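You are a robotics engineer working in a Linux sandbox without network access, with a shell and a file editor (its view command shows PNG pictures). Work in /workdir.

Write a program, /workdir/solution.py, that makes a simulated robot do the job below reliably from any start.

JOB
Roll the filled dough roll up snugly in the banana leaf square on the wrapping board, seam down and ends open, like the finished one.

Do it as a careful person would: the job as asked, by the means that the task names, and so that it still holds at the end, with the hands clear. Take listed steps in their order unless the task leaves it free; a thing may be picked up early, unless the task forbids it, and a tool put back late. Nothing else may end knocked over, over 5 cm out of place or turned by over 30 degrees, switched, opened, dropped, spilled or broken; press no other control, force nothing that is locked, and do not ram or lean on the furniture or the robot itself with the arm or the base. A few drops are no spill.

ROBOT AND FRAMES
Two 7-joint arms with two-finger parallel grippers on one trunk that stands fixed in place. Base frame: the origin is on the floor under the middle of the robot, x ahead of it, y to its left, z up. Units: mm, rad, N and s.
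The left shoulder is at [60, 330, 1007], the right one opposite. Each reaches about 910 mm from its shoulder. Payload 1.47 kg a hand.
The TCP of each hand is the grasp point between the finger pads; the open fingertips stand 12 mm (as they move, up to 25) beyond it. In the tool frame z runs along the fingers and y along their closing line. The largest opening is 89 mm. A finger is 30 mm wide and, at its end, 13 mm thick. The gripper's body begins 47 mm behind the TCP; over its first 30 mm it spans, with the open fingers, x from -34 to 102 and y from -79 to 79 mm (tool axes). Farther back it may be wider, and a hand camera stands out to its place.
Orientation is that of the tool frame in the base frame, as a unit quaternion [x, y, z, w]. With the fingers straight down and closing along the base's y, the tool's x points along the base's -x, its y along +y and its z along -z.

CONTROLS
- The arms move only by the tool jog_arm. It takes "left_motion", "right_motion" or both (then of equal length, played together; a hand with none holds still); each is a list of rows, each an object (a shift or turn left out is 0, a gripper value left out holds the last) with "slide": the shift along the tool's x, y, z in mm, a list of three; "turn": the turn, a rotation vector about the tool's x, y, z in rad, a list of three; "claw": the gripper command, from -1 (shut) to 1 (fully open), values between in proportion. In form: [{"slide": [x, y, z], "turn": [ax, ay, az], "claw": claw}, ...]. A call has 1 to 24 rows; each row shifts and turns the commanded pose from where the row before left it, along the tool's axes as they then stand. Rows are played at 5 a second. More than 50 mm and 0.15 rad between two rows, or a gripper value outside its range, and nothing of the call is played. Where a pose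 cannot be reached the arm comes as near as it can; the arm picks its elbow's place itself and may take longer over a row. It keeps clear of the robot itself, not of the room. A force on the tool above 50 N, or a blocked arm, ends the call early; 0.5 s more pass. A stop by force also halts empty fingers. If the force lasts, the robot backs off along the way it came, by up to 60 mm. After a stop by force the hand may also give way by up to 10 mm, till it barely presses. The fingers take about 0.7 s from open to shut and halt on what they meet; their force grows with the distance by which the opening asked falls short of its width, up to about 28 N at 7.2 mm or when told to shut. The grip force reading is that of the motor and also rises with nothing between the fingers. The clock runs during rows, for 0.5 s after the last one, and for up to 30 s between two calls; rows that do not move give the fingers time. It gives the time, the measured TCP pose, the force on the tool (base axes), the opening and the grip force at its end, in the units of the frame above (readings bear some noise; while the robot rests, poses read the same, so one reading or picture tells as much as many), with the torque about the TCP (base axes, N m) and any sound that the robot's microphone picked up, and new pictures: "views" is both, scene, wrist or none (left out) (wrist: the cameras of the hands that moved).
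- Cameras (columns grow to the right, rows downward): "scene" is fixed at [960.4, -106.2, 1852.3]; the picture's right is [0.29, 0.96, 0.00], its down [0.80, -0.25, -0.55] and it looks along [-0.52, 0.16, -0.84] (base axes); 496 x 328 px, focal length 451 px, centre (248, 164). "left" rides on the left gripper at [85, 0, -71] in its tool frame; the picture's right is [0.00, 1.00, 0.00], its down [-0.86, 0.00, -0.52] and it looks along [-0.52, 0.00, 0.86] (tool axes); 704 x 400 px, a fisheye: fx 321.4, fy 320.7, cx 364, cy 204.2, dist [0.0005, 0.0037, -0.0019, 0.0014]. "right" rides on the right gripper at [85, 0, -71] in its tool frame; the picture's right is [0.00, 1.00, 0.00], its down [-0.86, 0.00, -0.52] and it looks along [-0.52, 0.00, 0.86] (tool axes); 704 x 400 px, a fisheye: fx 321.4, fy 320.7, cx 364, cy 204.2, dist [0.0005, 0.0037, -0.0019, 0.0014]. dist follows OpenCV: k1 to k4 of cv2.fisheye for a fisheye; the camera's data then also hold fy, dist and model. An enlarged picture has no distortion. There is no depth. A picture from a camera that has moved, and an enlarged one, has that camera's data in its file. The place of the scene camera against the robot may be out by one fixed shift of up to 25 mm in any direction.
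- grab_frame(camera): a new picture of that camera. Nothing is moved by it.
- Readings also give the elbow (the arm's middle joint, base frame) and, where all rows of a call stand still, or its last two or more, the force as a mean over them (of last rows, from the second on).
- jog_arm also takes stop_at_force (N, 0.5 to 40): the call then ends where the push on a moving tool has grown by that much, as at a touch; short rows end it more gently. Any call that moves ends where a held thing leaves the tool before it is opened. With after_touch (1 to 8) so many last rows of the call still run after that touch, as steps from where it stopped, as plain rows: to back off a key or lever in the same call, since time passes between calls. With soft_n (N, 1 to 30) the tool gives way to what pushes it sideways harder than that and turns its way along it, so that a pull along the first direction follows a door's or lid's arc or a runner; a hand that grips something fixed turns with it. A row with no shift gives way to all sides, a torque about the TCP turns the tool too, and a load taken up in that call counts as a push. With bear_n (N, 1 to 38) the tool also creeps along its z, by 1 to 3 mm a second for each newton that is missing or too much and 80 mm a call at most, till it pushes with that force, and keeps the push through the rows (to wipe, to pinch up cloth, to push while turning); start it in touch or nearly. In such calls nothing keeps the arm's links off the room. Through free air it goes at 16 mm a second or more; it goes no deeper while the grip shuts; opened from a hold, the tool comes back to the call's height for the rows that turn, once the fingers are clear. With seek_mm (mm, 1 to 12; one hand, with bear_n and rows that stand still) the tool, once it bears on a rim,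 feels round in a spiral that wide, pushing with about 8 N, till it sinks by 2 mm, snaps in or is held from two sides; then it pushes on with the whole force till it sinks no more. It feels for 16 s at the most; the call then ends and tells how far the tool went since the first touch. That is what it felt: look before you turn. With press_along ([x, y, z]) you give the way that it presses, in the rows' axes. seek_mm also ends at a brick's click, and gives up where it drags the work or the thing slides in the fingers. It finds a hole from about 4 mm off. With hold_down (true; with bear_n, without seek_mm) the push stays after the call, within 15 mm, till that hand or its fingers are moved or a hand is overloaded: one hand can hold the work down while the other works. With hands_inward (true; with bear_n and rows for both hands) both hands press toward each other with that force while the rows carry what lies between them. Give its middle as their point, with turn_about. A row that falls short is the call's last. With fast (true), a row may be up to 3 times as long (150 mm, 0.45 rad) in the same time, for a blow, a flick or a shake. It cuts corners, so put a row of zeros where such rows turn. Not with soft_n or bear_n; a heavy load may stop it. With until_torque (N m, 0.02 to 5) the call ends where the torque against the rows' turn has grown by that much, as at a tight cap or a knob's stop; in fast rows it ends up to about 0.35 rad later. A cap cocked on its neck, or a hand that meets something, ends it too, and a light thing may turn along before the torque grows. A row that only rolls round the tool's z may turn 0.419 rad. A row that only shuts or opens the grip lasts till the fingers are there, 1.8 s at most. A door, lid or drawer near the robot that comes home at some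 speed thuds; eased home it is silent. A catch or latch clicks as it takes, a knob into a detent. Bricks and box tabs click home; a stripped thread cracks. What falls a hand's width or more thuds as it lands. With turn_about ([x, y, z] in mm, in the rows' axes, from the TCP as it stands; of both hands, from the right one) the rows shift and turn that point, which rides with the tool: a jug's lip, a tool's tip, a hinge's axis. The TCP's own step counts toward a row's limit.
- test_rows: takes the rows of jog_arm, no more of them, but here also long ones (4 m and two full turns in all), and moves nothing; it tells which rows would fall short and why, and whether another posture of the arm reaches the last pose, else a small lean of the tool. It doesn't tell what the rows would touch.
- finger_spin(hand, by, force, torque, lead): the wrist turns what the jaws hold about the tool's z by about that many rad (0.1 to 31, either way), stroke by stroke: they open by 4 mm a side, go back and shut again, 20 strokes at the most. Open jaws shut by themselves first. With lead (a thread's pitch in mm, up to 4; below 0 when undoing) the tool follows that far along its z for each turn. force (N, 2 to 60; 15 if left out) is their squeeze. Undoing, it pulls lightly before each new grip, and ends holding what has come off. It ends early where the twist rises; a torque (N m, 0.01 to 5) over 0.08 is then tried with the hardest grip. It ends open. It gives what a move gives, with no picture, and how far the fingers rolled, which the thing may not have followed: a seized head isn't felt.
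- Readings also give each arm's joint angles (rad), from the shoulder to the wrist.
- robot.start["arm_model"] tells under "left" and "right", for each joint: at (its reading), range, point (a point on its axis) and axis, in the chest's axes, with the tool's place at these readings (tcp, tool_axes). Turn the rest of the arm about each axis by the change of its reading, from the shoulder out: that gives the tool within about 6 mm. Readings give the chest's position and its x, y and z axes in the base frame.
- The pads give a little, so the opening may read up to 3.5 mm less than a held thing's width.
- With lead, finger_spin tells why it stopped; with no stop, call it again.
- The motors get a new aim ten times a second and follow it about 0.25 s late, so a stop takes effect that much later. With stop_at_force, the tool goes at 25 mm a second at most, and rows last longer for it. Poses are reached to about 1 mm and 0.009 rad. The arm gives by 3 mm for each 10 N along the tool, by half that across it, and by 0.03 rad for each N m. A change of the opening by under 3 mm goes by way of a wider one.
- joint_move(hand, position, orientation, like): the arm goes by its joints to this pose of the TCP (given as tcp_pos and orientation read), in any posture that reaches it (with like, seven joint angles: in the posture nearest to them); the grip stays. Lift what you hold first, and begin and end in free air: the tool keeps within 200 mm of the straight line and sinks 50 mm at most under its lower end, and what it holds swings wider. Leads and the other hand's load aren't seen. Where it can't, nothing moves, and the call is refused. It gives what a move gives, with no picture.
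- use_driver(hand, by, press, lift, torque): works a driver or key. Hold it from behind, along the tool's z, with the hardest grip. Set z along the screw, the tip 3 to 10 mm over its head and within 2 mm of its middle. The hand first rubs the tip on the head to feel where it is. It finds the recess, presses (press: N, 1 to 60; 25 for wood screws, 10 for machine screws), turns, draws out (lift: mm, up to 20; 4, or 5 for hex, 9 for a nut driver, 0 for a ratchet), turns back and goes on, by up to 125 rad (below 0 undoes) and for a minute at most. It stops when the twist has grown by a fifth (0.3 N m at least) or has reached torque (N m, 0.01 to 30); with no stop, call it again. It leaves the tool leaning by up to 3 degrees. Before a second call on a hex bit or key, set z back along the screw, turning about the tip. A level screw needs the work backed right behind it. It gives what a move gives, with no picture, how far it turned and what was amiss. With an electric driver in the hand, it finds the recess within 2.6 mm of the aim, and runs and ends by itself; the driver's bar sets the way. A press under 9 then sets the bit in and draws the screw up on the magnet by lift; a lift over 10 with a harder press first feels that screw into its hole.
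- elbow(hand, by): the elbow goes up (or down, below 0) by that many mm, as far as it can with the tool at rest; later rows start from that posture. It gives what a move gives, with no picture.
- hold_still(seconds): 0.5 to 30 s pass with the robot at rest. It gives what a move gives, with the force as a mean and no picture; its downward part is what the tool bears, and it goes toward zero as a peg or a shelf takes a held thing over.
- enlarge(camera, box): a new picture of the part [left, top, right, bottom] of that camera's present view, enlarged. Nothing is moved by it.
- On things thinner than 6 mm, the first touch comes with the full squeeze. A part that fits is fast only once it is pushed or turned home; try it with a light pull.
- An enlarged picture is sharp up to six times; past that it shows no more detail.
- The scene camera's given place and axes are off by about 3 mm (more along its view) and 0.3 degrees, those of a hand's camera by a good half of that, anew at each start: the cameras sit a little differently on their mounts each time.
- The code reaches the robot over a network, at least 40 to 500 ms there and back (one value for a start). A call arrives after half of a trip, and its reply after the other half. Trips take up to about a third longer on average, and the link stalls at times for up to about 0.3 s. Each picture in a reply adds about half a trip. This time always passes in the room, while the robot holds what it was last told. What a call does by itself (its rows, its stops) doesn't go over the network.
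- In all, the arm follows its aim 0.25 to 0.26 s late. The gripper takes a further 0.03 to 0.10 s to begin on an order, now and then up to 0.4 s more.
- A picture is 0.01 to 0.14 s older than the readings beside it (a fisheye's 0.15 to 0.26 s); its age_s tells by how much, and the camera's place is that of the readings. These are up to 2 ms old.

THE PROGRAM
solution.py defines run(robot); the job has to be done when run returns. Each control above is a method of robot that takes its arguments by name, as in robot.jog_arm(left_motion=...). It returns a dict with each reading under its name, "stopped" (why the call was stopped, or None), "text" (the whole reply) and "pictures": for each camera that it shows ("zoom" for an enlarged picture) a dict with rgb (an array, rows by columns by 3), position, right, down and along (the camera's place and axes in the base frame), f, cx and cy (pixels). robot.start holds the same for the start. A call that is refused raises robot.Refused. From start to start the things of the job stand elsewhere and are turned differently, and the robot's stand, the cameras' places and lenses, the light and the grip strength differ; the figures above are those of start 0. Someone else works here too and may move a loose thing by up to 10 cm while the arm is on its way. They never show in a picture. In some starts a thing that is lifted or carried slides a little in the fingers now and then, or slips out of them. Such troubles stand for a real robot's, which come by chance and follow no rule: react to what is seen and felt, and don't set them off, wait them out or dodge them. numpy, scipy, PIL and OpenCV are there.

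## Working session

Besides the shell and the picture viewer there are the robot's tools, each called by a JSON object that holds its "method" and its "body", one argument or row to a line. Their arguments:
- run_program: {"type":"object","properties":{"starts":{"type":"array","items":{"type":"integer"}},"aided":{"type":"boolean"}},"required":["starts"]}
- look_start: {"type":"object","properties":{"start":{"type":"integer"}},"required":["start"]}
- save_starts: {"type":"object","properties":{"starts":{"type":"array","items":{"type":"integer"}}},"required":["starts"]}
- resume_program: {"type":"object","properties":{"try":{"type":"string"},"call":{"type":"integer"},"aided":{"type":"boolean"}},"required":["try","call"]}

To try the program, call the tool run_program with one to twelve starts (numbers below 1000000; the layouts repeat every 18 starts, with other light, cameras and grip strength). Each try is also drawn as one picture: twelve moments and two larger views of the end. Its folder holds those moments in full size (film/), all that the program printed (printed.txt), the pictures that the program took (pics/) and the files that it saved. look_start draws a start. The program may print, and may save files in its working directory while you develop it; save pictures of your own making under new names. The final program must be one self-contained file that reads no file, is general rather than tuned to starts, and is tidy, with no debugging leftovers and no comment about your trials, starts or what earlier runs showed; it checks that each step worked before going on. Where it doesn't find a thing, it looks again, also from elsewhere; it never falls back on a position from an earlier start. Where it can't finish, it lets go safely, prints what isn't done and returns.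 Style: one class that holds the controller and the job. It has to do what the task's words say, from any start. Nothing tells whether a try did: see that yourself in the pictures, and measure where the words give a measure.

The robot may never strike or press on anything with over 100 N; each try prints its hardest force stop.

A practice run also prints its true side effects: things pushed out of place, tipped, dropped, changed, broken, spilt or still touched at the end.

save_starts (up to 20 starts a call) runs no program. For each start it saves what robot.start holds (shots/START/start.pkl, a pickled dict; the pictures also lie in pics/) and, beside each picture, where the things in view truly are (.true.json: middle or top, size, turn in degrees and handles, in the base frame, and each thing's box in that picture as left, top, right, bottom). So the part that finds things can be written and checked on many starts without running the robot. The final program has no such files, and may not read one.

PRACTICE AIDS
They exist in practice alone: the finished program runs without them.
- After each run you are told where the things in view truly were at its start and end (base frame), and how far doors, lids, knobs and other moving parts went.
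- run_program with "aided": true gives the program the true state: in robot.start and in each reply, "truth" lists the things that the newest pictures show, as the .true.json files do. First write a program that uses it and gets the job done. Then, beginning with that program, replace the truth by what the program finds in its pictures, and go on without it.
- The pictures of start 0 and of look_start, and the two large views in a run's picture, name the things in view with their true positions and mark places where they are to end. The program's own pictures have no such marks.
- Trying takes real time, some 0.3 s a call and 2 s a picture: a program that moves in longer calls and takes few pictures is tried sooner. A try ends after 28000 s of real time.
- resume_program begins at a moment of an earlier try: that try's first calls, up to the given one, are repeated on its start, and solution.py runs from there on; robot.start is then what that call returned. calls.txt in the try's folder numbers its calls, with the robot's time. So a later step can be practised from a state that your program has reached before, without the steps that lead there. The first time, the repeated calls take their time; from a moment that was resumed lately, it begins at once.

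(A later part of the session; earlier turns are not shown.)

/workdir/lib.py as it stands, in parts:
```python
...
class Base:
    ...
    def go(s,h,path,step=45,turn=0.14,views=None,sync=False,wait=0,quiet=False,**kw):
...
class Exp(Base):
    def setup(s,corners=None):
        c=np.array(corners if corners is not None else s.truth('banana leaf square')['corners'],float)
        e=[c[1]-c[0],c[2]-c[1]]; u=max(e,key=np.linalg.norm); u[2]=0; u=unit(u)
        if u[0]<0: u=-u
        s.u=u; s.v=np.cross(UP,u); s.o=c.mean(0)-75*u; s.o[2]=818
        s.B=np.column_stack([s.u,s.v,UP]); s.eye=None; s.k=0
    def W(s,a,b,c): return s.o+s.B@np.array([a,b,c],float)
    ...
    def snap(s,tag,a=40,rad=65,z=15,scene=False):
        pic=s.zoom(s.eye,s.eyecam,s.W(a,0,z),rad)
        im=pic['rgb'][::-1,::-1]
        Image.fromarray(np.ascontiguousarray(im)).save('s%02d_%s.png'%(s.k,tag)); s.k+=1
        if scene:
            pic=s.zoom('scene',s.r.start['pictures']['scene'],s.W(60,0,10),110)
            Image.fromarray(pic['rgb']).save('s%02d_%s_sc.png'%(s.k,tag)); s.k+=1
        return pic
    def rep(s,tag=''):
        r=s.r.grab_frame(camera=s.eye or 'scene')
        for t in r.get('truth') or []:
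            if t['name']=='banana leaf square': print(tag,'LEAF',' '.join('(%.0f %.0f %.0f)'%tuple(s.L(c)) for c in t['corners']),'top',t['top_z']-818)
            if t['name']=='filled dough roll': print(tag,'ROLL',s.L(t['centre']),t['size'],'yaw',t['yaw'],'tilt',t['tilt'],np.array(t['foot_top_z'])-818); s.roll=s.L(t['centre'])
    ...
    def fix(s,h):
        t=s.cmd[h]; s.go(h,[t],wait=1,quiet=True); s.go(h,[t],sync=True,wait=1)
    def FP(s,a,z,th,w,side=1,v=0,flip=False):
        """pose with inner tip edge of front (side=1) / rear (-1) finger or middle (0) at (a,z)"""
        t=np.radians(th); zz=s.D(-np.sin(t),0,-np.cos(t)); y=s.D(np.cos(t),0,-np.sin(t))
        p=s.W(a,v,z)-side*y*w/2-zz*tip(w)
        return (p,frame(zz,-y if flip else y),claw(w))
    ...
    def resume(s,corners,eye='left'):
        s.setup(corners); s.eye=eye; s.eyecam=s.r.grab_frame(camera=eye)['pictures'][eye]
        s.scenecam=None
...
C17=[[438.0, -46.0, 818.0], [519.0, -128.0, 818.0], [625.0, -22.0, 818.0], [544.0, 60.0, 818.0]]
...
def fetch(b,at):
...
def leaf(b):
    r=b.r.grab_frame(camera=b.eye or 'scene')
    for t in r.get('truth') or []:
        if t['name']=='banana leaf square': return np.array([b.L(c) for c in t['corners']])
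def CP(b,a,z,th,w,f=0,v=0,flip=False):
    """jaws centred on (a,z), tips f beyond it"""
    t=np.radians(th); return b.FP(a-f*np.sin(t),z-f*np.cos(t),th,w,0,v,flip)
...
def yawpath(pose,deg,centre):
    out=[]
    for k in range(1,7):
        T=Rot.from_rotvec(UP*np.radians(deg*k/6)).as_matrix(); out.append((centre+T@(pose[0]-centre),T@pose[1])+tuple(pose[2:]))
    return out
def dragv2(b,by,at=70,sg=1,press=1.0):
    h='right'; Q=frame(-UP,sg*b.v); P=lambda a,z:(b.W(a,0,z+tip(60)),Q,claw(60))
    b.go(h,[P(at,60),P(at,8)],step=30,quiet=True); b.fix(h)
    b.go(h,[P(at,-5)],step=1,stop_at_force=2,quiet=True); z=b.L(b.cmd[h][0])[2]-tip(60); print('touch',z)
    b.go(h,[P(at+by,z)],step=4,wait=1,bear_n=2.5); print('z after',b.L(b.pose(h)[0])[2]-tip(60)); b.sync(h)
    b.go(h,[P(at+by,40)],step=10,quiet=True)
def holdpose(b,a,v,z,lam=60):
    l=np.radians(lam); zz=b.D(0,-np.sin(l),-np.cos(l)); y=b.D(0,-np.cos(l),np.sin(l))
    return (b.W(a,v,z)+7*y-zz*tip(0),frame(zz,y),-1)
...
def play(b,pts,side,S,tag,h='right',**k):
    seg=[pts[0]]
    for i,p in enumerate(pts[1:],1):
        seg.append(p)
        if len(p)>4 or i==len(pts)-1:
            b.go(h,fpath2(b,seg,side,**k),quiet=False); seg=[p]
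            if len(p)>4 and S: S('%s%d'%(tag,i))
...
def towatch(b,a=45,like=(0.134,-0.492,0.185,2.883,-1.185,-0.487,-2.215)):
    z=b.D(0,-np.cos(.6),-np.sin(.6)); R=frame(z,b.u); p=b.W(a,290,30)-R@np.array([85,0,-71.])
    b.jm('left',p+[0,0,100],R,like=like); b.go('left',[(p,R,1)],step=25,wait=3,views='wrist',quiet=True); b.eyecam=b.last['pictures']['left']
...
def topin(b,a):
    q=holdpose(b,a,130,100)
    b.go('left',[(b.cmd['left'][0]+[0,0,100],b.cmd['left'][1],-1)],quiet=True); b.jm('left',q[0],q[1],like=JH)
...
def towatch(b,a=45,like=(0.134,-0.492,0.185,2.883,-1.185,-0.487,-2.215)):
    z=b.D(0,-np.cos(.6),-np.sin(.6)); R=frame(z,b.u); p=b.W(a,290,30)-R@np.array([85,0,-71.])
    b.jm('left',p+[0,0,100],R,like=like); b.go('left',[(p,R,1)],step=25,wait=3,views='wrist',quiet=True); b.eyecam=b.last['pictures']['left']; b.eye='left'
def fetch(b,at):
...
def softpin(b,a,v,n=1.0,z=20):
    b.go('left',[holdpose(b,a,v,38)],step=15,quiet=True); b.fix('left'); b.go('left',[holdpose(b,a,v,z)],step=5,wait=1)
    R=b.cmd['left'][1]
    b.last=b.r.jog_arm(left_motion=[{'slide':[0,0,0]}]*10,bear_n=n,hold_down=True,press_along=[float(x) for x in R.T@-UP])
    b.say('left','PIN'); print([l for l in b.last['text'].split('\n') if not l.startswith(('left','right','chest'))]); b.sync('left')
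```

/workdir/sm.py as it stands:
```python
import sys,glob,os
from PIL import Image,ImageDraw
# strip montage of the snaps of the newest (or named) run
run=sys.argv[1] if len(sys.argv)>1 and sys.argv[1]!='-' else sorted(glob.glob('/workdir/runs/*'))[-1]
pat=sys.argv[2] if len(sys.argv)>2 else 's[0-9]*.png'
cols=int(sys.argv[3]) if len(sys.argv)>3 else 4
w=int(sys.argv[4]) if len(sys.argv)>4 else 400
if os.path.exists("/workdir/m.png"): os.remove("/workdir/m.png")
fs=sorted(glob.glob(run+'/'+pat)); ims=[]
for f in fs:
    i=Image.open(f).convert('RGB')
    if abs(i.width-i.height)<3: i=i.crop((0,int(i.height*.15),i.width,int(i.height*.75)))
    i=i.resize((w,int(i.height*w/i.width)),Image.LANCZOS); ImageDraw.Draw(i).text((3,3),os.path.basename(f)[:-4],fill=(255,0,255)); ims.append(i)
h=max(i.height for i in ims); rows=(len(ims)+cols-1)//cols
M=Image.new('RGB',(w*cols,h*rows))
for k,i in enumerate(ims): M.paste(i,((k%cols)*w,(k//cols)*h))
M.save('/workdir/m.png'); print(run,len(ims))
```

{"method": "run_program", "body": {
  "starts": [17],
  "aided": true
}}

```text
start 17: the program ran to its end; ended at 124 s after 81 calls; force stops 0; side effects: none; picture: runs/031_start17/film.png
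truly, at the start (base frame, mm): banana leaf square middle [532.0, -34.0, 818.0]; filled dough roll middle [369.0, 200.0, 813.0], turned -43.0 degrees; wrapping board middle [534.0, -32.0, 809.0], turned -45.0 degrees; blue saucer middle [369.0, 200.0, 808.0], turned 137.0 degrees; finished leaf roll middle [710.0, -202.0, 815.0], turned -53.0 degrees; white saucer middle [711.0, -202.0, 808.0], turned 135.0 degrees; starch tub lid middle [622.0, 198.0, 897.0], turned 135.0 degrees; starch tub middle [622.0, 198.0, 850.0], turned 135.0 degrees; steel mixing bowl middle [544.0, 403.0, 845.0], turned 135.0 degrees
truly, at the end (base frame, mm): banana leaf square middle [530.0, -29.0, 818.0]; filled dough roll middle [515.0, -48.0, 827.0], turned 136.0 degrees; wrapping board middle [534.0, -32.0, 809.0], turned -45.0 degrees; blue saucer middle [369.0, 199.0, 808.0], turned 137.0 degrees; starch tub middle [622.0, 198.0, 850.0], turned 135.0 degrees; starch tub lid middle [622.0, 198.0, 897.0], turned 135.0 degrees; finished leaf roll middle [710.0, -202.0, 815.0], turned -53.0 degrees; white saucer middle [711.0, -202.0, 808.0], turned 135.0 degrees; bean tub middle [718.0, 315.0, 850.0], turned 135.0 degrees; bean tub lid middle [718.0, 315.0, 897.0], turned 135.0 degrees; steel mixing bowl middle [544.0, 403.0, 845.0], turned 135.0 degrees
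3] rot [ 0.1 -0.1  0.1] F [ 0.7  0.7 -0.3] w 0.0 g 22.9
[0.024, -0.056, 0.37, 2.911, -0.492, -0.798, 1.744]
 l t 81.0 err [ 0.2 -0.2  0.3] rot [-0.2  0.2 -0.1] F [-0.3  3.4  1.2] w 0.0 g 23.5
 l t 82.5 err [ 0.8 -0.8  1.8] rot [-0.4  0.1  0. ] F [0.9 4.7 3.2] w 0.0 g 22.9
PIN l t 85.1 err [ 1.  -0.7  3.2] rot [-0.2  0.2  0.1] F [0.3 4.5 0.6] w 0.0 g 22.7
['clock: 85.1']
pin LEAF (-1 58 0) (6 -57 0) (155 -48 0) (149 66 0) top 0.0
pin ROLL [53.4  1.8  9. ] [72.0, 26.0, 17.0] yaw 136.0 tilt 5 [-1. 18.]
free LEAF (-1 58 0) (6 -57 0) (155 -48 0) (149 66 0) top 0.0
free ROLL [53.4  1.8  9. ] [72.0, 26.0, 17.0] yaw 136.0 tilt 5 [-1. 18.]
 r t 91.0 err [-0.1 -0.2  0.1] rot [-0.3 -0.3  0.4] F [-0.6  0.7  0.9] w 80.1 g 0.0
 r t 100.8 err [-0.8  0.6 -0.8] rot [-0.  -0.2  0.2] F [ 0.1  0.1 -0.9] w 80.1 g 0.0
b7 LEAF (-1 58 0) (5 -56 0) (155 -48 0) (149 66 0) top 0.0
b7 ROLL [54.1  1.1  9. ] [72.0, 26.0, 17.0] yaw 136.0 tilt 4 [-1. 19.]
JM l t 110.3 err [ 0.5 -0.4  0.4] rot [-0.2  0.1 -0. ] F [-0.9 -0.2 -0.2] w 0.0 g 23.1
[0.042, -0.405, 0.175, 2.887, -1.141, -0.574, -2.363]
left LEAF (-0 58 0) (5 -56 0) (155 -48 0) (149 66 0) top 0.0
left ROLL [53.4  1.8  9. ] [72.0, 26.0, 17.0] yaw 136.0 tilt 4 [-1. 18.]
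 r t 115.3 err [-1.4  0.8 -0.2] rot [-0.  -0.3  0.1] F [-1.1 -1.   0.1] w 80.1 g 0.1
c1 LEAF (-0 58 0) (5 -56 0) (155 -48 0) (149 66 0) top 0.0
c1 ROLL [53.4  1.8  9. ] [72.0, 26.0, 17.0] yaw 136.0 tilt 4 [-1. 18.]
 r t 117.2 err [-0.5  0.6 -0.6] rot [ 0.1 -0.3  0.1] F [ 0.5 -1.3  0. ] w 80.1 g 0.0
c2 LEAF (-0 58 0) (5 -56 0) (155 -48 0) (149 66 0) top 0.0
c2 ROLL [53.4  1.8  9. ] [72.0, 26.0, 17.0] yaw 136.0 tilt 4 [-1. 18.]
 r t 118.8 err [-0.1  0.8 -0.3] rot [-0.  -0.3  0.1] F [-0.2  0.8 -1.4] w 80.1 g 0.0
c3 LEAF (-0 58 0) (5 -56 0) (155 -48 0) (149 66 0) top 0.0
c3 ROLL [53.4  1.8  9. ] [72.0, 26.0, 17.0] yaw 136.0 tilt 4 [-1. 18.]
 r t 120.4 err [-0.5  1.  -1.2] rot [-0.  -0.3  0.1] F [-0.2 -0.2  0.1] w 80.1 g 0.1
c4 LEAF (-0 58 0) (5 -56 0) (155 -48 0) (149 66 0) top 0.0
c4 ROLL [53.4  1.8  9. ] [72.0, 26.0, 17.0] yaw 136.0 tilt 4 [-1. 18.]
 r t 122.0 err [-0.1  1.3 -0.6] rot [-0.  -0.3  0.1] F [0.6 0.6 0.4] w 80.1 g 0.1
c5 LEAF (-0 58 0) (5 -56 0) (155 -48 0) (149 66 0) top 0.0
c5 ROLL [53.4  1.8  9. ] [72.0, 26.0, 17.0] yaw 136.0 tilt 4 [-1. 18.]
 r t 123.6 err [-0.4  1.8 -0.2] rot [-0.  -0.3  0.1] F [ 0.9  0.5 -1. ] w 80.1 g 0.0
c6 LEAF (-0 58 0) (5 -56 0) (155 -48 0) (149 66 0) top 0.0
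c6 ROLL [53.4  1.8  9. ] [72.0, 26.0, 17.0] yaw 136.0 tilt 4 [-1. 18.]
```

```bash
cd /workdir && python3 sm.py - 's[0-9]*.png' 4 400; grep -v "^ r t" $(ls -d runs/* | tail -1)/printed.txt | cut -c1-200 | head -40
```

```text
/workdir/runs/031_start17 10
STOP stopped in row 8 (right hand): the force on the tool changed by as muc
touch 0.7924948989628433
z after 0.09249489896284047
JM l t 39.2 err [-0.  -0.6  0.2] rot [-0.  -0.2  0. ] F [-1.3 -0.6  0.5] w 88.9 g 0.1
[0.073, -0.438, 0.208, 2.909, -1.087, -0.545, -2.361]
 LEAF (-2 58 0) (5 -57 0) (154 -48 0) (149 66 0) top 0.0
 ROLL [23.  -0.4  9. ] [72.0, 26.0, 17.0] yaw -44.0 tilt 3 [-1. 18.]
a7 LEAF (-1 58 0) (5 -56 0) (155 -48 0) (149 66 0) top 0.0
a7 ROLL [24.4 -0.4  9. ] [72.0, 26.0, 17.0] yaw -44.0 tilt 3 [ 0. 18.]
turned LEAF (-1 58 0) (6 -57 0) (155 -48 0) (149 66 0) top 0.0
turned ROLL [30.8  0.4 12. ] [72.0, 26.0, 17.0] yaw 136.0 tilt 3 [ 2. 21.]
yaw LEAF (-1 58 0) (6 -57 0) (155 -48 0) (149 66 0) top 0.0
yaw ROLL [53.4  1.8  9. ] [72.0, 26.0, 17.0] yaw 136.0 tilt 3 [ 0. 18.]
w6 LEAF (-1 58 0) (6 -57 0) (155 -48 0) (149 66 0) top 0.0
w6 ROLL [53.4  1.8  9. ] [72.0, 26.0, 17.0] yaw 136.0 tilt 5 [-1. 18.]
JM l t 76.7 err [ 0.3 -0.2 -0.3] rot [ 0.1 -0.1  0.1] F [ 0.7  0.7 -0.3] w 0.0 g 22.9
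[0.024, -0.056, 0.37, 2.911, -0.492, -0.798, 1.744]
 l t 81.0 err [ 0.2 -0.2  0.3] rot [-0.2  0.2 -0.1] F [-0.3  3.4  1.2] w 0.0 g 23.5
 l t 82.5 err [ 0.8 -0.8  1.8] rot [-0.4  0.1  0. ] F [0.9 4.7 3.2] w 0.0 g 22.9
PIN l t 85.1 err [ 1.  -0.7  3.2] rot [-0.2  0.2  0.1] F [0.3 4.5 0.6] w 0.0 g 22.7
['clock: 85.1']
pin LEAF (-1 58 0) (6 -57 0) (155 -48 0) (149 66 0) top 0.0
pin ROLL [53.4  1.8  9. ] [72.0, 26.0, 17.0] yaw 136.0 tilt 5 [-1. 18.]
free LEAF (-1 58 0) (6 -57 0) (155 -48 0) (149 66 0) top 0.0
free ROLL [53.4  1.8  9. ] [72.0, 26.0, 17.0] yaw 136.0 tilt 5 [-1. 18.]
b7 LEAF (-1 58 0) (5 -56 0) (155 -48 0) (149 66 0) top 0.0
b7 ROLL [54.1  1.1  9. ] [72.0, 26.0, 17.0] yaw 136.0 tilt 4 [-1. 19.]
JM l t 110.3 err [ 0.5 -0.4  0.4] rot [-0.2  0.1 -0. ] F [-0.9 -0.2 -0.2] w 0.0 g 23.1
[0.042, -0.405, 0.175, 2.887, -1.141, -0.574, -2.363]
left LEAF (-0 58 0) (5 -56 0) (155 -48 0) (149 66 0) top 0.0
left ROLL [53.4  1.8  9. ] [72.0, 26.0, 17.0] yaw 136.0 tilt 4 [-1. 18.]
c1 LEAF (-0 58 0) (5 -56 0) (155 -48 0) (149 66 0) top 0.0
c1 ROLL [53.4  1.8  9. ] [72.0, 26.0, 17.0] yaw 136.0 tilt 4 [-1. 18.]
c2 LEAF (-0 58 0) (5 -56 0) (155 -48 0) (149 66 0) top 0.0
c2 ROLL [53.4  1.8  9. ] [72.0, 26.0, 17.0] yaw 136.0 tilt 4 [-1. 18.]
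c3 LEAF (-0 58 0) (5 -56 0) (155 -48 0) (149 66 0) top 0.0
c3 ROLL [53.4  1.8  9. ] [72.0, 26.0, 17.0] yaw 136.0 tilt 4 [-1. 18.]
c4 LEAF (-0 58 0) (5 -56 0) (155 -48 0) (149 66 0) top 0.0
c4 ROLL [53.4  1.8  9. ] [72.0, 26.0, 17.0] yaw 136.0 tilt 4 [-1. 18.]
c5 LEAF (-0 58 0) (5 -56 0) (155 -48 0) (149 66 0) top 0.0
```

View /workdir/m.png

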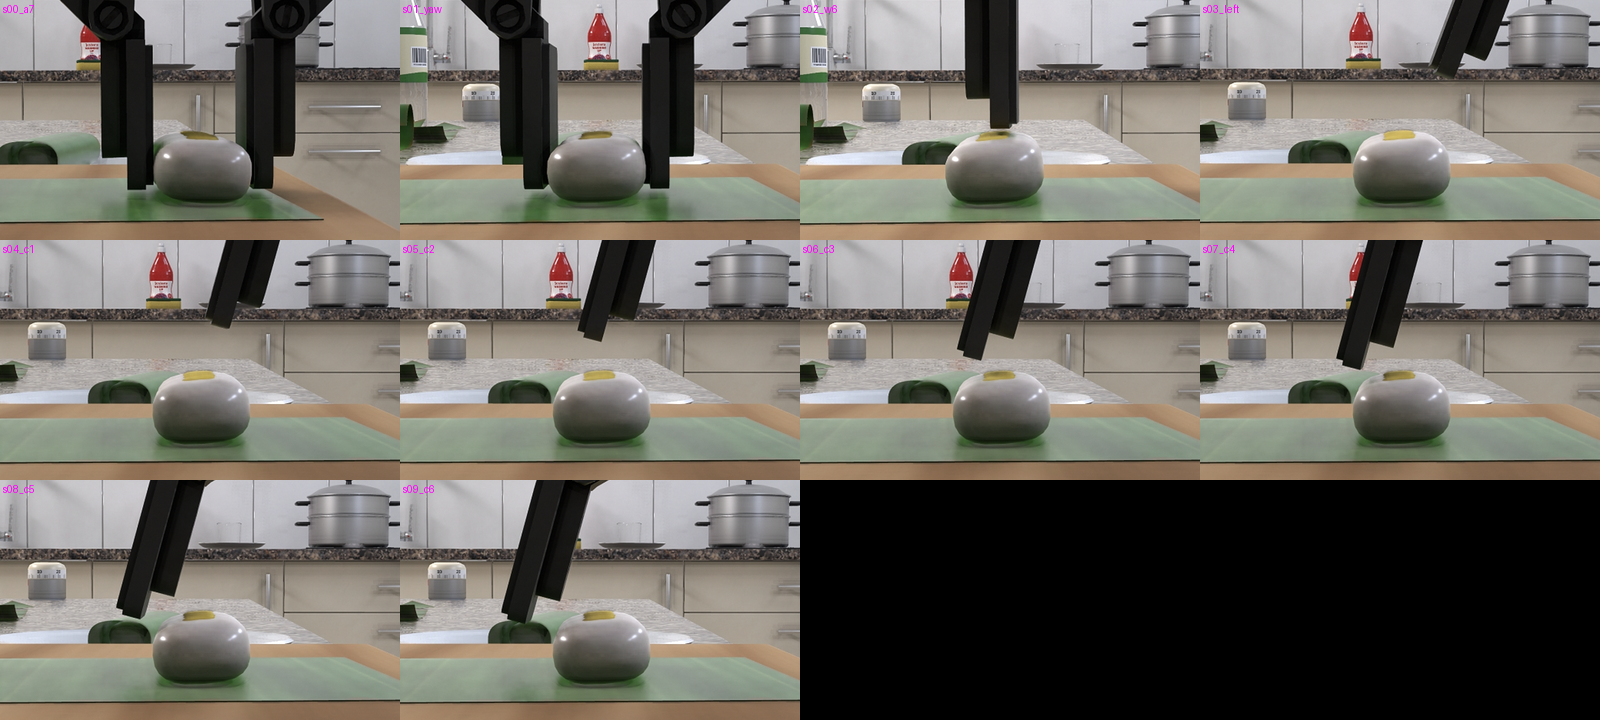

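View /workdir/runs/031_start17/film.png

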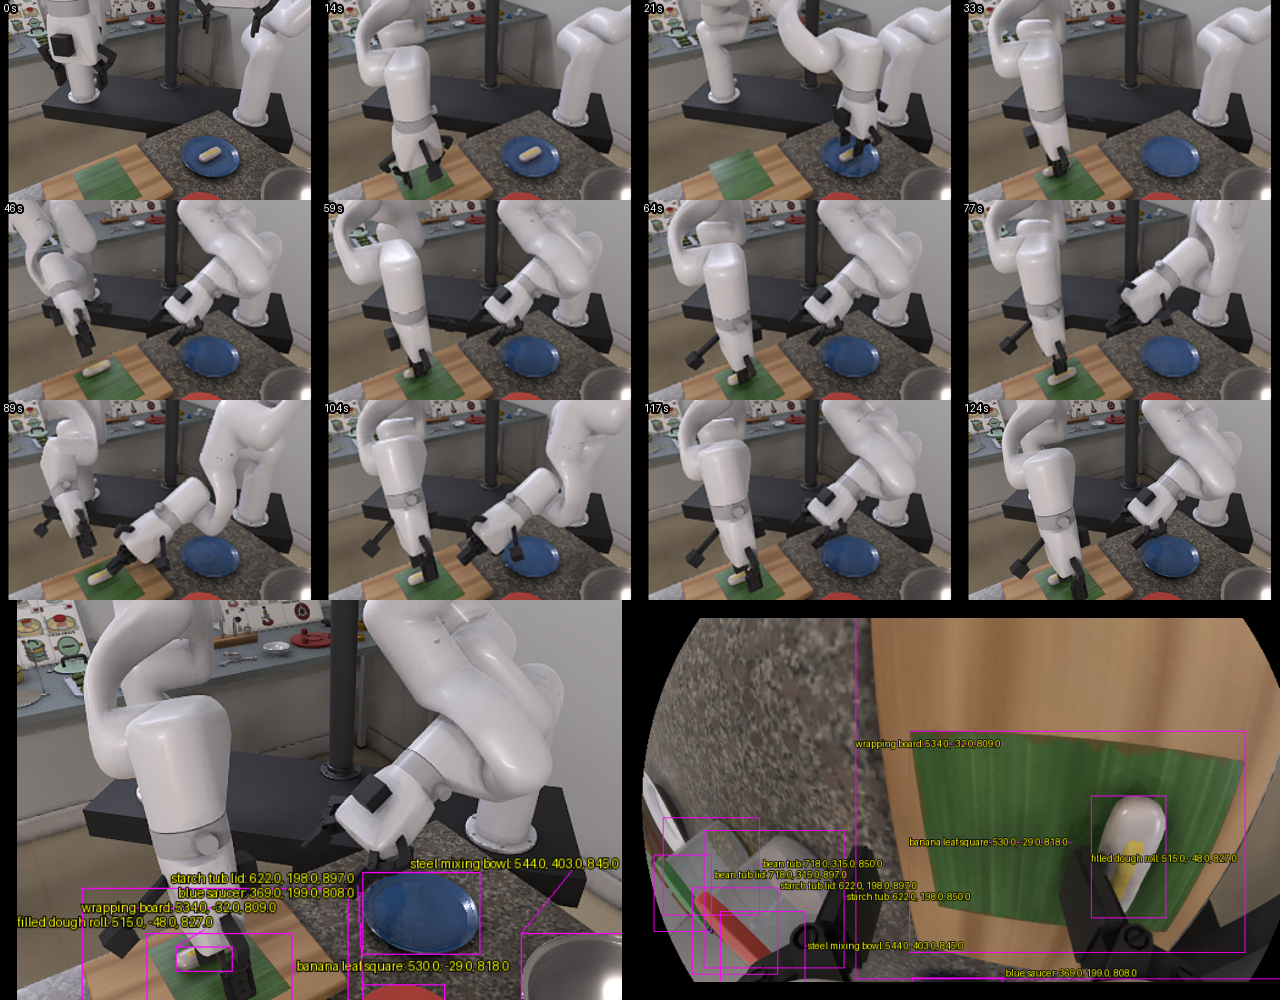

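```bash
cd /workdir && head -12 runs/031_start17/printed.txt; ls runs/031_start17 runs/031_start17/pics | head -60
```

```text
 r t 9.0 err [ 0.5  0.2 -0.3] rot [ 0.1 -0.  -0.2] F [ 0.  -0.3  0. ] w 60.1 g 0.1
STOP stopped in row 8 (right hand): the force on the tool changed by as muc
touch 0.7924948989628433
 r t 13.8 err [ 0.3 -0.1 -0.7] rot [ 0.  -0.3 -0.1] F [0.6 0.4 4.8] w 60.1 g 0.7
z after 0.09249489896284047
 r t 21.1 err [-0.1  0.1  0.3] rot [-0.   0.1 -0.1] F [ 0.1 -0.2 -0.1] w 42.1 g 0.1
 r t 24.2 err [-0.8 -0.1  0.5] rot [-0.1  0.2 -0.1] F [ 0.4  0.3 -0.1] w 25.3 g 7.5
 r t 25.4 err [-1.4 -1.6  0.4] rot [-0.   0.1 -0.1] F [-1.  -0.3 -0.2] w 25.3 g 8.1
 r t 28.2 err [ 0.2 -0.7  2.7] rot [ 0.  -0.1  0.2] F [0.3 1.  0.1] w 25.3 g 8.3
 r t 30.1 err [-0.4 -0.1 -0.8] rot [-0.1 -0.  -0.2] F [ 0.4 -0.3 -0.2] w 25.3 g 7.7
JM l t 39.2 err [-0.  -0.6  0.2] rot [-0.  -0.2  0. ] F [-1.3 -0.6  0.5] w 88.9 g 0.1
[0.073, -0.438, 0.208, 2.909, -1.087, -0.545, -2.361]
runs/031_start17:
calls.txt
film
film.png
pics
printed.txt
s00_a7.png
s01_yaw.png
s02_w6.png
s03_left.png
s04_c1.png
s05_c2.png
s06_c3.png
s07_c4.png
s08_c5.png
s09_c6.png
solution.py

runs/031_start17/pics:
000_left.json
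000_left.png
000_right.json
000_right.png
000_scene.json
000_scene.png
010_scene.json
010_scene.png
029_left.json
029_left.png
030_left.json
030_left.png
038_zoom.json
038_zoom.png
039_left.json
039_left.png
043_left.json
043_left.png
047_zoom.json
047_zoom.png
048_left.json
048_left.png
051_zoom.json
051_zoom.png
052_left.json
052_left.png
062_left.json
062_left.png
064_left.json
064_left.png
072_left.json
072_left.png
078_left.json
078_left.png
079_zoom.json
079_zoom.png
080_left.json
080_left.png
082_zoom.json
082_zoom.png
083_left.json
```

```bash
cd /workdir && cat >> lib.py <<'EOF'
def leafpose(b):
    c=leaf(b); c=c[np.argsort(c[:,0])]; n=c[:2].mean(0); f=c[2:].mean(0); d=f-n
    return n[0],n[1],np.degrees(np.arctan2(d[1],d[0]))
def prep(b,A):
    h='right'
    b.go('left',[(np.array([330,520,1150.]),b.cmd['left'][1])],quiet=True)
    fetch(b,A); towatch(b,40)
    for i in range(3):
        a,v,yw=leafpose(b); b.rep('pre'); print('leaf at',a,v,yw)
        if abs(a+37)<2: break
        dragv2(b,-37-a,at=a+A+40,sg=-1)
    b.go(h,[b.FP(0,60,0,60,0)],quiet=True)
EOF
cat > e22.py <<'EOF'
def run(robot):
    b=Exp(robot); b.setup(C17); h='right'; F=dict(flip=True)
    def S(t,a=None,rad=55,z=18): b.snap(t,a=c if a is None else a,rad=rad,z=z); b.rep(t)
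    prep(b,61); c=b.roll[0]
    b.go(h,[b.FP(-52,60,-20,70,-1),b.FP(-50,10,-55,70,-1),b.FP(-48,-8.5,-55,70,-1)],step=20,quiet=True); b.fix(h)
    pts=[(-48,-8.5,-55,70),(-23,-8.5,-55,70),(-21,3,-55,70),(c-35,9,-55,70),(c-28,8,-25,60),(c-24,2.5,0,46),(c-13.5,3.5,0,27),(c-11,3.5,0,22,1)]
    play(b,pts,-1,S,'a')
    c2=52; w=22; cy=30
    b.go(h,[CP(b,c,6,0,w),CP(b,cy,6,0,w)],step=8,quiet=True)
    b.go(h,yawpath(CP(b,cy,6,0,w),-180,b.W(cy,0,0)),turn=.27,step=10,quiet=True); b.rep('turned')
    b.go(h,[CP(b,c2,6,0,w,**F)],step=6,quiet=True)
    b.go(h,[CP(b,c2,3.5,0,w,**F)],wait=1); c=c2; S('yaw')
    play(b,[(c+11,3.5,0,w),(c+15,4.5,0,40),(c+18,6,0,70)],1,S,'w',**F)
    play(b,[(c+18,6,0,70),(c+18,19,0,70),(c+12,23,0,70),(c+2,21.5,0,70),(c-5,20,0,70,1)],1,S,'w',v=-8,**F)
    c0=c; c=b.roll[0]
    topin(b,c+12); softpin(b,c+13,20); b.rep('pin')
    b.go(h,[b.FP(c0-5,60,0,70,1,v=-8,**F)],step=10,quiet=True); b.rep('free')
    b.go(h,[b.FP(-52,60,-20,80,-1,**F),b.FP(-50,10,-55,80,-1,**F),b.FP(-48,-8.5,-55,80,-1,**F)],step=20,quiet=True); b.fix(h)
    pts=[(-48,-8.5,-55,80),(-23,-8.5,-55,80),(-21,3,-55,80),(c-57,8,-55,80),(c-45,28,-45,80),(c-28,37,-30,80),(c-14,38,-20,80),(c-6,35,-20,80,1)]
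    F['v']=-6
    play(b,pts,-1,lambda t:b.rep(t),'b',**F)
    b.go('left',[holdpose(b,c+20,24,26),holdpose(b,c+40,90,45)],step=8,quiet=True); b.go('left',[holdpose(b,c+12,130,100)],step=20,quiet=True)
    towatch(b,c); S('left')
    pts=[(c-6,35,-20,80),(c+2,32,-15,80,1),(c+8,28,-15,80,1),(c+14,23,-15,80,1),(c+19,20,-15,80,1),(c+24,18,-15,80,1),(c+28,16,-15,80,1)]
    play(b,pts,-1,S,'c',**F)
EOF
cat lib.py e22.py > solution.py
```

```text
(no output)
```

{"method": "run_program", "body": {
  "starts": [17],
  "aided": true
}}

```text
start 17: the program ran to its end; ended at 137 s after 94 calls; force stops 0; side effects: leaf square is still touched; picture: runs/032_start17/film.png
truly, at the start (base frame, mm): banana leaf square middle [532.0, -34.0, 818.0]; filled dough roll middle [369.0, 200.0, 813.0], turned -43.0 degrees; wrapping board middle [534.0, -32.0, 809.0], turned -45.0 degrees; blue saucer middle [369.0, 200.0, 808.0], turned 137.0 degrees; finished leaf roll middle [710.0, -202.0, 815.0], turned -53.0 degrees; white saucer middle [711.0, -202.0, 808.0], turned 135.0 degrees; starch tub lid middle [622.0, 198.0, 897.0], turned 135.0 degrees; starch tub middle [622.0, 198.0, 850.0], turned 135.0 degrees; steel mixing bowl middle [544.0, 403.0, 845.0], turned 135.0 degrees
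truly, at the end (base frame, mm): banana leaf square middle [512.0, -53.0, 831.0]; filled dough roll middle [512.0, -50.0, 827.0], turned 136.0 degrees; wrapping board middle [534.0, -32.0, 809.0], turned -45.0 degrees; blue saucer middle [369.0, 200.0, 808.0], turned 137.0 degrees; starch tub middle [622.0, 198.0, 850.0], turned 135.0 degrees; starch tub lid middle [622.0, 198.0, 897.0], turned 135.0 degrees; finished leaf roll middle [710.0, -202.0, 815.0], turned -53.0 degrees; white saucer middle [711.0, -202.0, 808.0], turned 135.0 degrees; bean tub middle [718.0, 315.0, 850.0], turned 135.0 degrees; bean tub lid middle [718.0, 315.0, 897.0], turned 135.0 degrees; steel mixing bowl middle [544.0, 403.0, 845.0], turned 135.0 degrees
0.3  0.3 -0.3] w 0.0 g 23.3
[0.079, -0.059, 0.337, 2.916, -0.476, -0.796, 1.742]
 l t 93.7 err [-0.2  0.6  0.1] rot [-0.2 -0.3  0.2] F [1.  0.3 0. ] w 0.0 g 22.7
 l t 95.3 err [ 0.2 -0.9  0.6] rot [-0.2 -0.3  0.3] F [ 0.8 -1.  -0.6] w 0.0 g 23.5
PIN l t 97.9 err [ 0.3 -0.3 -1.6] rot [-0.4 -0.3  0.4] F [0.8 1.1 2.4] w 0.0 g 22.9
['clock: 97.9']
pin LEAF (-38 60 -2) (-41 -56 -2) (60 -56 12) (62 58 8) top 23.0
pin ROLL [47.8  3.2  9. ] [72.0, 26.0, 17.0] yaw 135.0 tilt 9 [-3. 20.]
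free LEAF (-39 59 -2) (-41 -56 -2) (60 -56 12) (62 58 9) top 27.0
free ROLL [47.8  3.2  9. ] [72.0, 26.0, 17.0] yaw 135.0 tilt 10 [-3. 21.]
 r t 103.8 err [ 1.1  0.9 -0.5] rot [-0.1 -0.2 -0.2] F [0.2 0.1 0.1] w 79.7 g 0.0
 r t 113.2 err [ 0.2 -0.2 -0. ] rot [ 0.  -0.5 -0.1] F [-0.3  0.4 -0.3] w 79.7 g 0.1
b7 LEAF (20 58 17) (19 -57 14) (60 -56 12) (62 58 9) top 60.0
b7 ROLL [47.8  3.2  9. ] [72.0, 26.0, 17.0] yaw 136.0 tilt 10 [-2. 20.]
JM l t 122.8 err [0.3 0.1 0.1] rot [-0.2  0.2  0.2] F [ 0.5 -0.1 -0.1] w 0.0 g 22.9
[0.037, -0.421, 0.204, 2.897, -1.122, -0.571, -2.353]
left LEAF (20 58 17) (19 -57 15) (65 -56 12) (65 58 12) top 43.0
left ROLL [49.9  2.5  9. ] [72.0, 26.0, 17.0] yaw 136.0 tilt 6 [-1. 18.]
 r t 127.7 err [ 0.5  0.6 -1.4] rot [-0.  -0.6 -0. ] F [-0.4  1.1 -0.4] w 79.7 g 0.0
c1 LEAF (22 58 13) (22 -57 12) (68 -57 30) (68 58 33) top 33.0
c1 ROLL [49.9  2.5  9. ] [72.0, 26.0, 17.0] yaw 136.0 tilt 6 [-1. 18.]
 r t 129.5 err [ 0.9 -0.   0.1] rot [-0.  -0.6 -0. ] F [0.2 0.1 0. ] w 79.7 g 0.1
c2 LEAF (24 58 15) (23 -57 13) (72 -57 20) (72 58 22) top 28.0
c2 ROLL [49.9  2.5  9. ] [72.0, 26.0, 17.0] yaw 136.0 tilt 6 [-1. 18.]
 r t 131.3 err [0.5 1.1 0.6] rot [-0.  -0.6 -0. ] F [-0.1  0.8 -0.7] w 79.7 g 0.0
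c3 LEAF (25 58 15) (26 -57 16) (78 -56 12) (76 60 13) top 24.0
c3 ROLL [49.9  2.5  9. ] [72.0, 26.0, 17.0] yaw 136.0 tilt 6 [-1. 18.]
 r t 132.8 err [ 0.3  0.8 -0.4] rot [-0.  -0.6 -0. ] F [ 0.7 -0.7  0.9] w 79.7 g 0.0
c4 LEAF (28 58 12) (27 -57 11) (82 -56 6) (80 58 7) top 23.0
c4 ROLL [49.9  2.5  9. ] [72.0, 26.0, 17.0] yaw 136.0 tilt 6 [-1. 18.]
 r t 134.3 err [0.8 0.5 1. ] rot [-0.  -0.6 -0. ] F [ 0.3 -0.3 -0.6] w 79.7 g 0.0
c5 LEAF (25 58 17) (26 -57 10) (78 -56 8) (75 59 10) top 25.0
c5 ROLL [49.9  2.5  9. ] [72.0, 26.0, 17.0] yaw 136.0 tilt 6 [-1. 18.]
 r t 135.9 err [ 1.5  0.3 -0.2] rot [-0.  -0.6 -0. ] F [ 0.3 -0.  -0.7] w 79.7 g 0.0
c6 LEAF (25 58 17) (27 -56 10) (77 -56 7) (75 59 9) top 25.0
c6 ROLL [49.9  2.5  9. ] [72.0, 26.0, 17.0] yaw 136.0 tilt 6 [-1. 18.]
```

```bash
cd /workdir && python3 sm.py - 's[0-9]*.png' 4 400; grep -v "^ r t" $(ls -d runs/* | tail -1)/printed.txt | cut -c1-200 | head -24
```

```text
/workdir/runs/032_start17 10
STOP stopped in row 3 (right hand): the held thing left the tool; the comma
JM l t 34.4 err [-0.9 -0.3  0.1] rot [ 0.1 -0.   0.1] F [-0.9  0.1 -0.6] w 88.9 g 0.1
[0.089, -0.44, 0.192, 2.909, -1.091, -0.538, -2.356]
pre LEAF (0 58 0) (0 -58 0) (151 -58 0) (150 58 0) top 0.0
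pre ROLL [65.5  1.1  9. ] [72.0, 26.0, 17.0] yaw -45.0 tilt 0 [ 0. 17.]
leaf at 0.4 -0.34999999999999787 0.13346746460748948
STOP stopped in row 10 (right hand): the force on the tool changed by as mu
touch 0.5924948989628405
z after 0.2924948989628433
pre LEAF (-38 56 -2) (-38 -60 -1) (112 -60 0) (111 56 0) top 0.0
pre ROLL [26.6 -1.1  9. ] [72.0, 26.0, 17.0] yaw -45.0 tilt 0 [ 0. 17.]
leaf at -38.15 -2.1499999999999986 0.0
a7 LEAF (12 56 33) (12 -59 46) (116 -60 0) (116 56 0) top 53.0
a7 ROLL [28.  -1.1 10. ] [72.0, 26.0, 17.0] yaw -44.0 tilt 4 [ 1. 19.]
turned LEAF (-52 59 -21) (-52 -56 -22) (44 -57 54) (45 58 36) top 55.0
turned ROLL [29.4  3.2 12. ] [72.0, 26.0, 17.0] yaw 136.0 tilt 4 [ 3. 22.]
yaw LEAF (-38 59 -1) (-37 -56 -1) (67 -57 52) (68 58 34) top 53.0
yaw ROLL [51.3  2.5 10. ] [72.0, 26.0, 17.0] yaw 136.0 tilt 4 [ 0. 19.]
w4 LEAF (-38 60 -2) (-41 -56 -2) (60 -56 11) (60 58 11) top 29.0
w4 ROLL [47.8  3.2  9. ] [72.0, 26.0, 17.0] yaw 135.0 tilt 10 [-2. 19.]
JM l t 89.4 err [-0.  -0.3 -0.5] rot [ 0.1  0.2 -0.2] F [ 0.3  0.3 -0.3] w 0.0 g 23.3
[0.079, -0.059, 0.337, 2.916, -0.476, -0.796, 1.742]
 l t 93.7 err [-0.2  0.6  0.1] rot [-0.2 -0.3  0.2] F [1.  0.3 0. ] w 0.0 g 22.7
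 l t 95.3 err [ 0.2 -0.9  0.6] rot [-0.2 -0.3  0.3] F [ 0.8 -1.  -0.6] w 0.0 g 23.5
```

View /workdir/m.png

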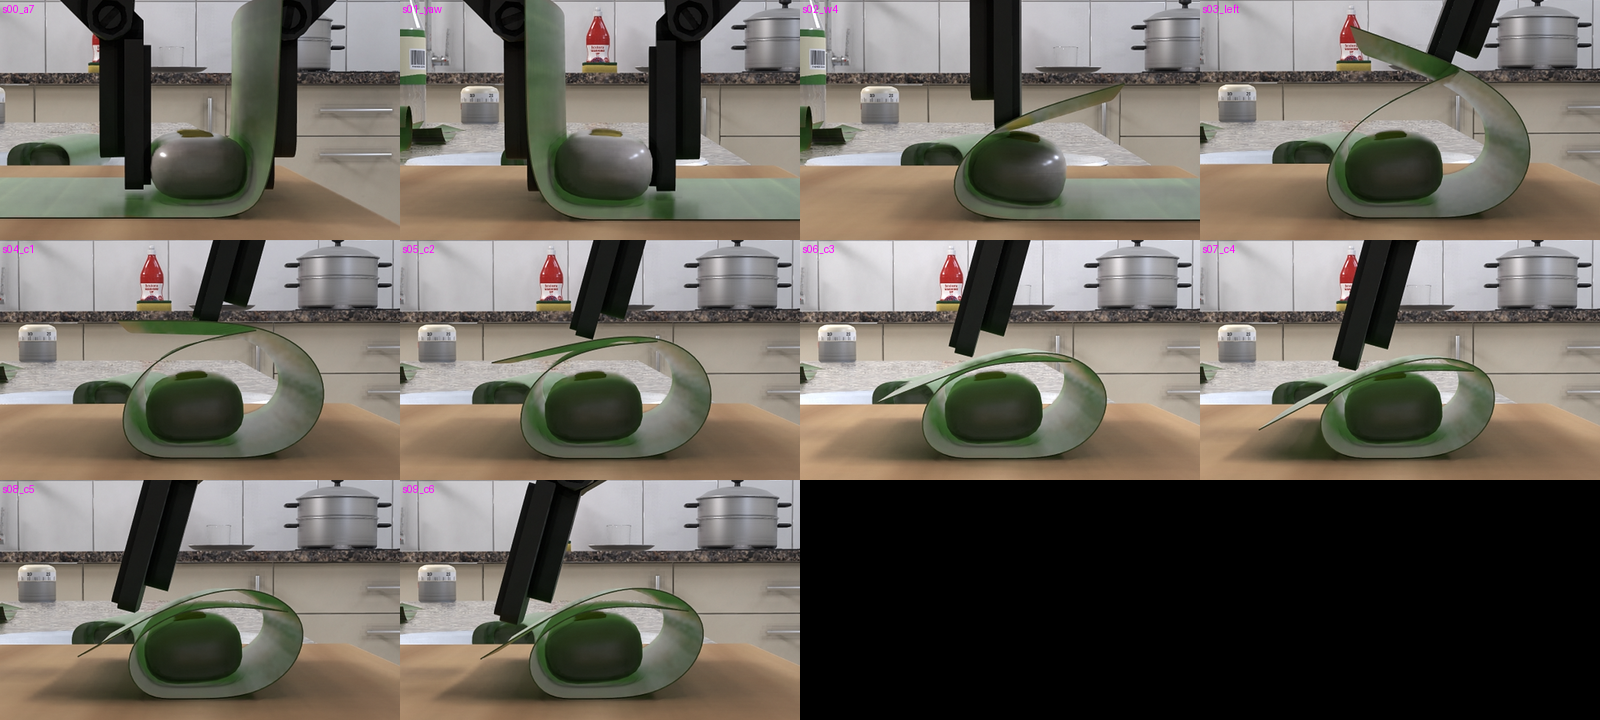

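```bash
cd /workdir && tail -24 runs/032_start17/calls.txt | head -12
cat > e23.py <<'EOF'
def run(robot):
    b=Exp(robot); b.resume(C17); h='right'; F=dict(flip=True,v=-6); c=49.5
    def S(t,a=c,rad=45,z=16): b.snap(t,a=a,rad=rad,z=z); b.rep(t)
    b.cmd[h]=b.FP(47.8-6,35,-20,80,-1,**F)[:2]; S('0')
    pts=[(c-7.7,35,-20,80),(c-5,28,-12,80,1),(c-3,21,-5,80,1),(c-2,18.5,-5,80,1),(c+2,18.3,-5,80,1),(c+6,18.3,-5,80,1),(c+10,18.3,-5,80,1),(c+14,18,-5,80,1),(c+17,16.5,-5,80,1),(c+20,14,-5,80,1)]
    play(b,pts,-1,S,'c',res=2,**F)
EOF
cat lib.py e23.py > solution.py
```

```text
71 116.2 s jog_arm
72 117.5 s jog_arm
73 122.8 s joint_move
74 125.9 s jog_arm
75 126.0 s enlarge
76 126.5 s grab_frame
77 127.7 s jog_arm
78 127.8 s enlarge
79 128.3 s grab_frame
80 129.5 s jog_arm
81 129.5 s enlarge
82 130.1 s grab_frame
```

{"method": "resume_program", "body": {
  "try": "032_start17",
  "call": 76,
  "aided": true
}}

```text
start 17: the program ran to its end; ended at 142 s after 30 calls; force stops 0; side effects: leaf square is still touched; picture: runs/033_start17/film.png
truly, at the start (base frame, mm): banana leaf square middle [532.0, -34.0, 818.0]; filled dough roll middle [369.0, 200.0, 813.0], turned -43.0 degrees; wrapping board middle [534.0, -32.0, 809.0], turned -45.0 degrees; blue saucer middle [369.0, 200.0, 808.0], turned 137.0 degrees; finished leaf roll middle [710.0, -202.0, 815.0], turned -53.0 degrees; white saucer middle [711.0, -202.0, 808.0], turned 135.0 degrees; starch tub lid middle [622.0, 198.0, 897.0], turned 135.0 degrees; starch tub middle [622.0, 198.0, 850.0], turned 135.0 degrees; steel mixing bowl middle [544.0, 403.0, 845.0], turned 135.0 degrees
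truly, at the end (base frame, mm): banana leaf square middle [519.0, -45.0, 830.0]; filled dough roll middle [517.0, -41.0, 827.0], turned 141.0 degrees; wrapping board middle [535.0, -31.0, 809.0], turned -45.0 degrees; blue saucer middle [369.0, 199.0, 808.0], turned 137.0 degrees; starch tub middle [622.0, 198.0, 850.0], turned 135.0 degrees; starch tub lid middle [622.0, 198.0, 897.0], turned 135.0 degrees; finished leaf roll middle [710.0, -202.0, 815.0], turned -53.0 degrees; white saucer middle [711.0, -202.0, 808.0], turned 135.0 degrees; bean tub middle [718.0, 315.0, 850.0], turned 135.0 degrees; steel mixing bowl middle [544.0, 403.0, 845.0], turned 135.0 degrees; bean tub lid middle [718.0, 315.0, 897.0], turned 135.0 degrees
0 LEAF (17 57 12) (33 -57 16) (75 -54 4) (65 60 6) top 47.0
0 ROLL [54.8  6.   9. ] [72.0, 26.0, 17.0] yaw 141.0 tilt 6 [-1. 19.]
 r t 128.0 err [ 1.6  0.1 -0.5] rot [ 0.1 -0.4  0.2] F [-0.8 -0.7 -0.7] w 79.7 g 0.0
c1 LEAF (15 57 11) (32 -57 12) (75 -54 10) (66 60 5) top 33.0
c1 ROLL [54.8  6.   9. ] [72.0, 26.0, 17.0] yaw 141.0 tilt 6 [-1. 19.]
 r t 129.9 err [ 1.8 -0.8 -0.5] rot [ 0.2 -0.4  0.1] F [0.8 0.  0.1] w 79.7 g 0.0
c2 LEAF (16 56 11) (29 -58 8) (75 -54 4) (64 60 6) top 24.0
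c2 ROLL [54.1  5.3  9. ] [72.0, 26.0, 17.0] yaw 141.0 tilt 6 [-1. 19.]
 r t 131.5 err [ 2.5  0.6 -0.5] rot [-0.2 -0.2  0.1] F [0.4 1.1 0.2] w 79.7 g 0.2
c3 LEAF (16 56 9) (29 -58 8) (75 -54 4) (66 60 6) top 21.0
c3 ROLL [54.1  5.3  9. ] [72.0, 26.0, 17.0] yaw 141.0 tilt 6 [-1. 19.]
 r t 133.3 err [2.1 0.1 0.1] rot [-0.2 -0.2  0.1] F [0.7 0.8 0. ] w 79.7 g 0.1
c4 LEAF (19 56 7) (31 -58 10) (75 -54 9) (65 60 6) top 20.0
c4 ROLL [54.8  6.   9. ] [72.0, 26.0, 17.0] yaw 141.0 tilt 6 [-1. 19.]
 r t 135.0 err [ 2.1 -0.   0.2] rot [-0.2 -0.2  0.1] F [-0.2  0.5  0.5] w 79.7 g 0.0
c5 LEAF (21 57 10) (32 -58 12) (81 -51 17) (66 63 18) top 19.0
c5 ROLL [54.8  6.   9. ] [72.0, 26.0, 17.0] yaw 141.0 tilt 7 [-1. 19.]
 r t 136.6 err [ 1.9  0.4 -0.2] rot [-0.3 -0.1  0.1] F [-0.5  0.1  1.3] w 79.9 g 0.7
c6 LEAF (23 58 13) (37 -58 15) (84 -51 16) (70 63 17) top 20.0
c6 ROLL [54.8  6.   9. ] [72.0, 26.0, 17.0] yaw 141.0 tilt 8 [-2. 19.]
 r t 138.4 err [1.9 0.5 0.5] rot [-0.3 -0.1  0.1] F [-0.4  0.1  0.1] w 79.4 g 0.0
c7 LEAF (25 57 13) (39 -59 15) (87 -51 14) (72 63 16) top 20.0
c7 ROLL [57.   5.3  9. ] [72.0, 26.0, 17.0] yaw 141.0 tilt 5 [-1. 18.]
 r t 139.9 err [1.5 0.1 1.5] rot [-0.2 -0.   0. ] F [-0.5  0.4  3. ] w 80.0 g 0.9
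c8 LEAF (28 57 16) (42 -59 16) (90 -51 14) (75 63 16) top 21.0
c8 ROLL [58.4  5.3  9. ] [72.0, 26.0, 17.0] yaw 141.0 tilt 10 [-2. 20.]
 r t 141.4 err [1.8 0.3 3.4] rot [-0.2  0.2  0. ] F [-1.3 -0.1  4.9] w 80.6 g 2.5
c9 LEAF (31 57 12) (42 -58 12) (93 -51 12) (78 63 15) top 22.0
c9 ROLL [59.8  5.3  9. ] [72.0, 26.0, 17.0] yaw 141.0 tilt 13 [-2. 20.]
```

```bash
cd /workdir && python3 sm.py - 's[0-9]*.png' 4 400
```

```text
/workdir/runs/033_start17 10
```

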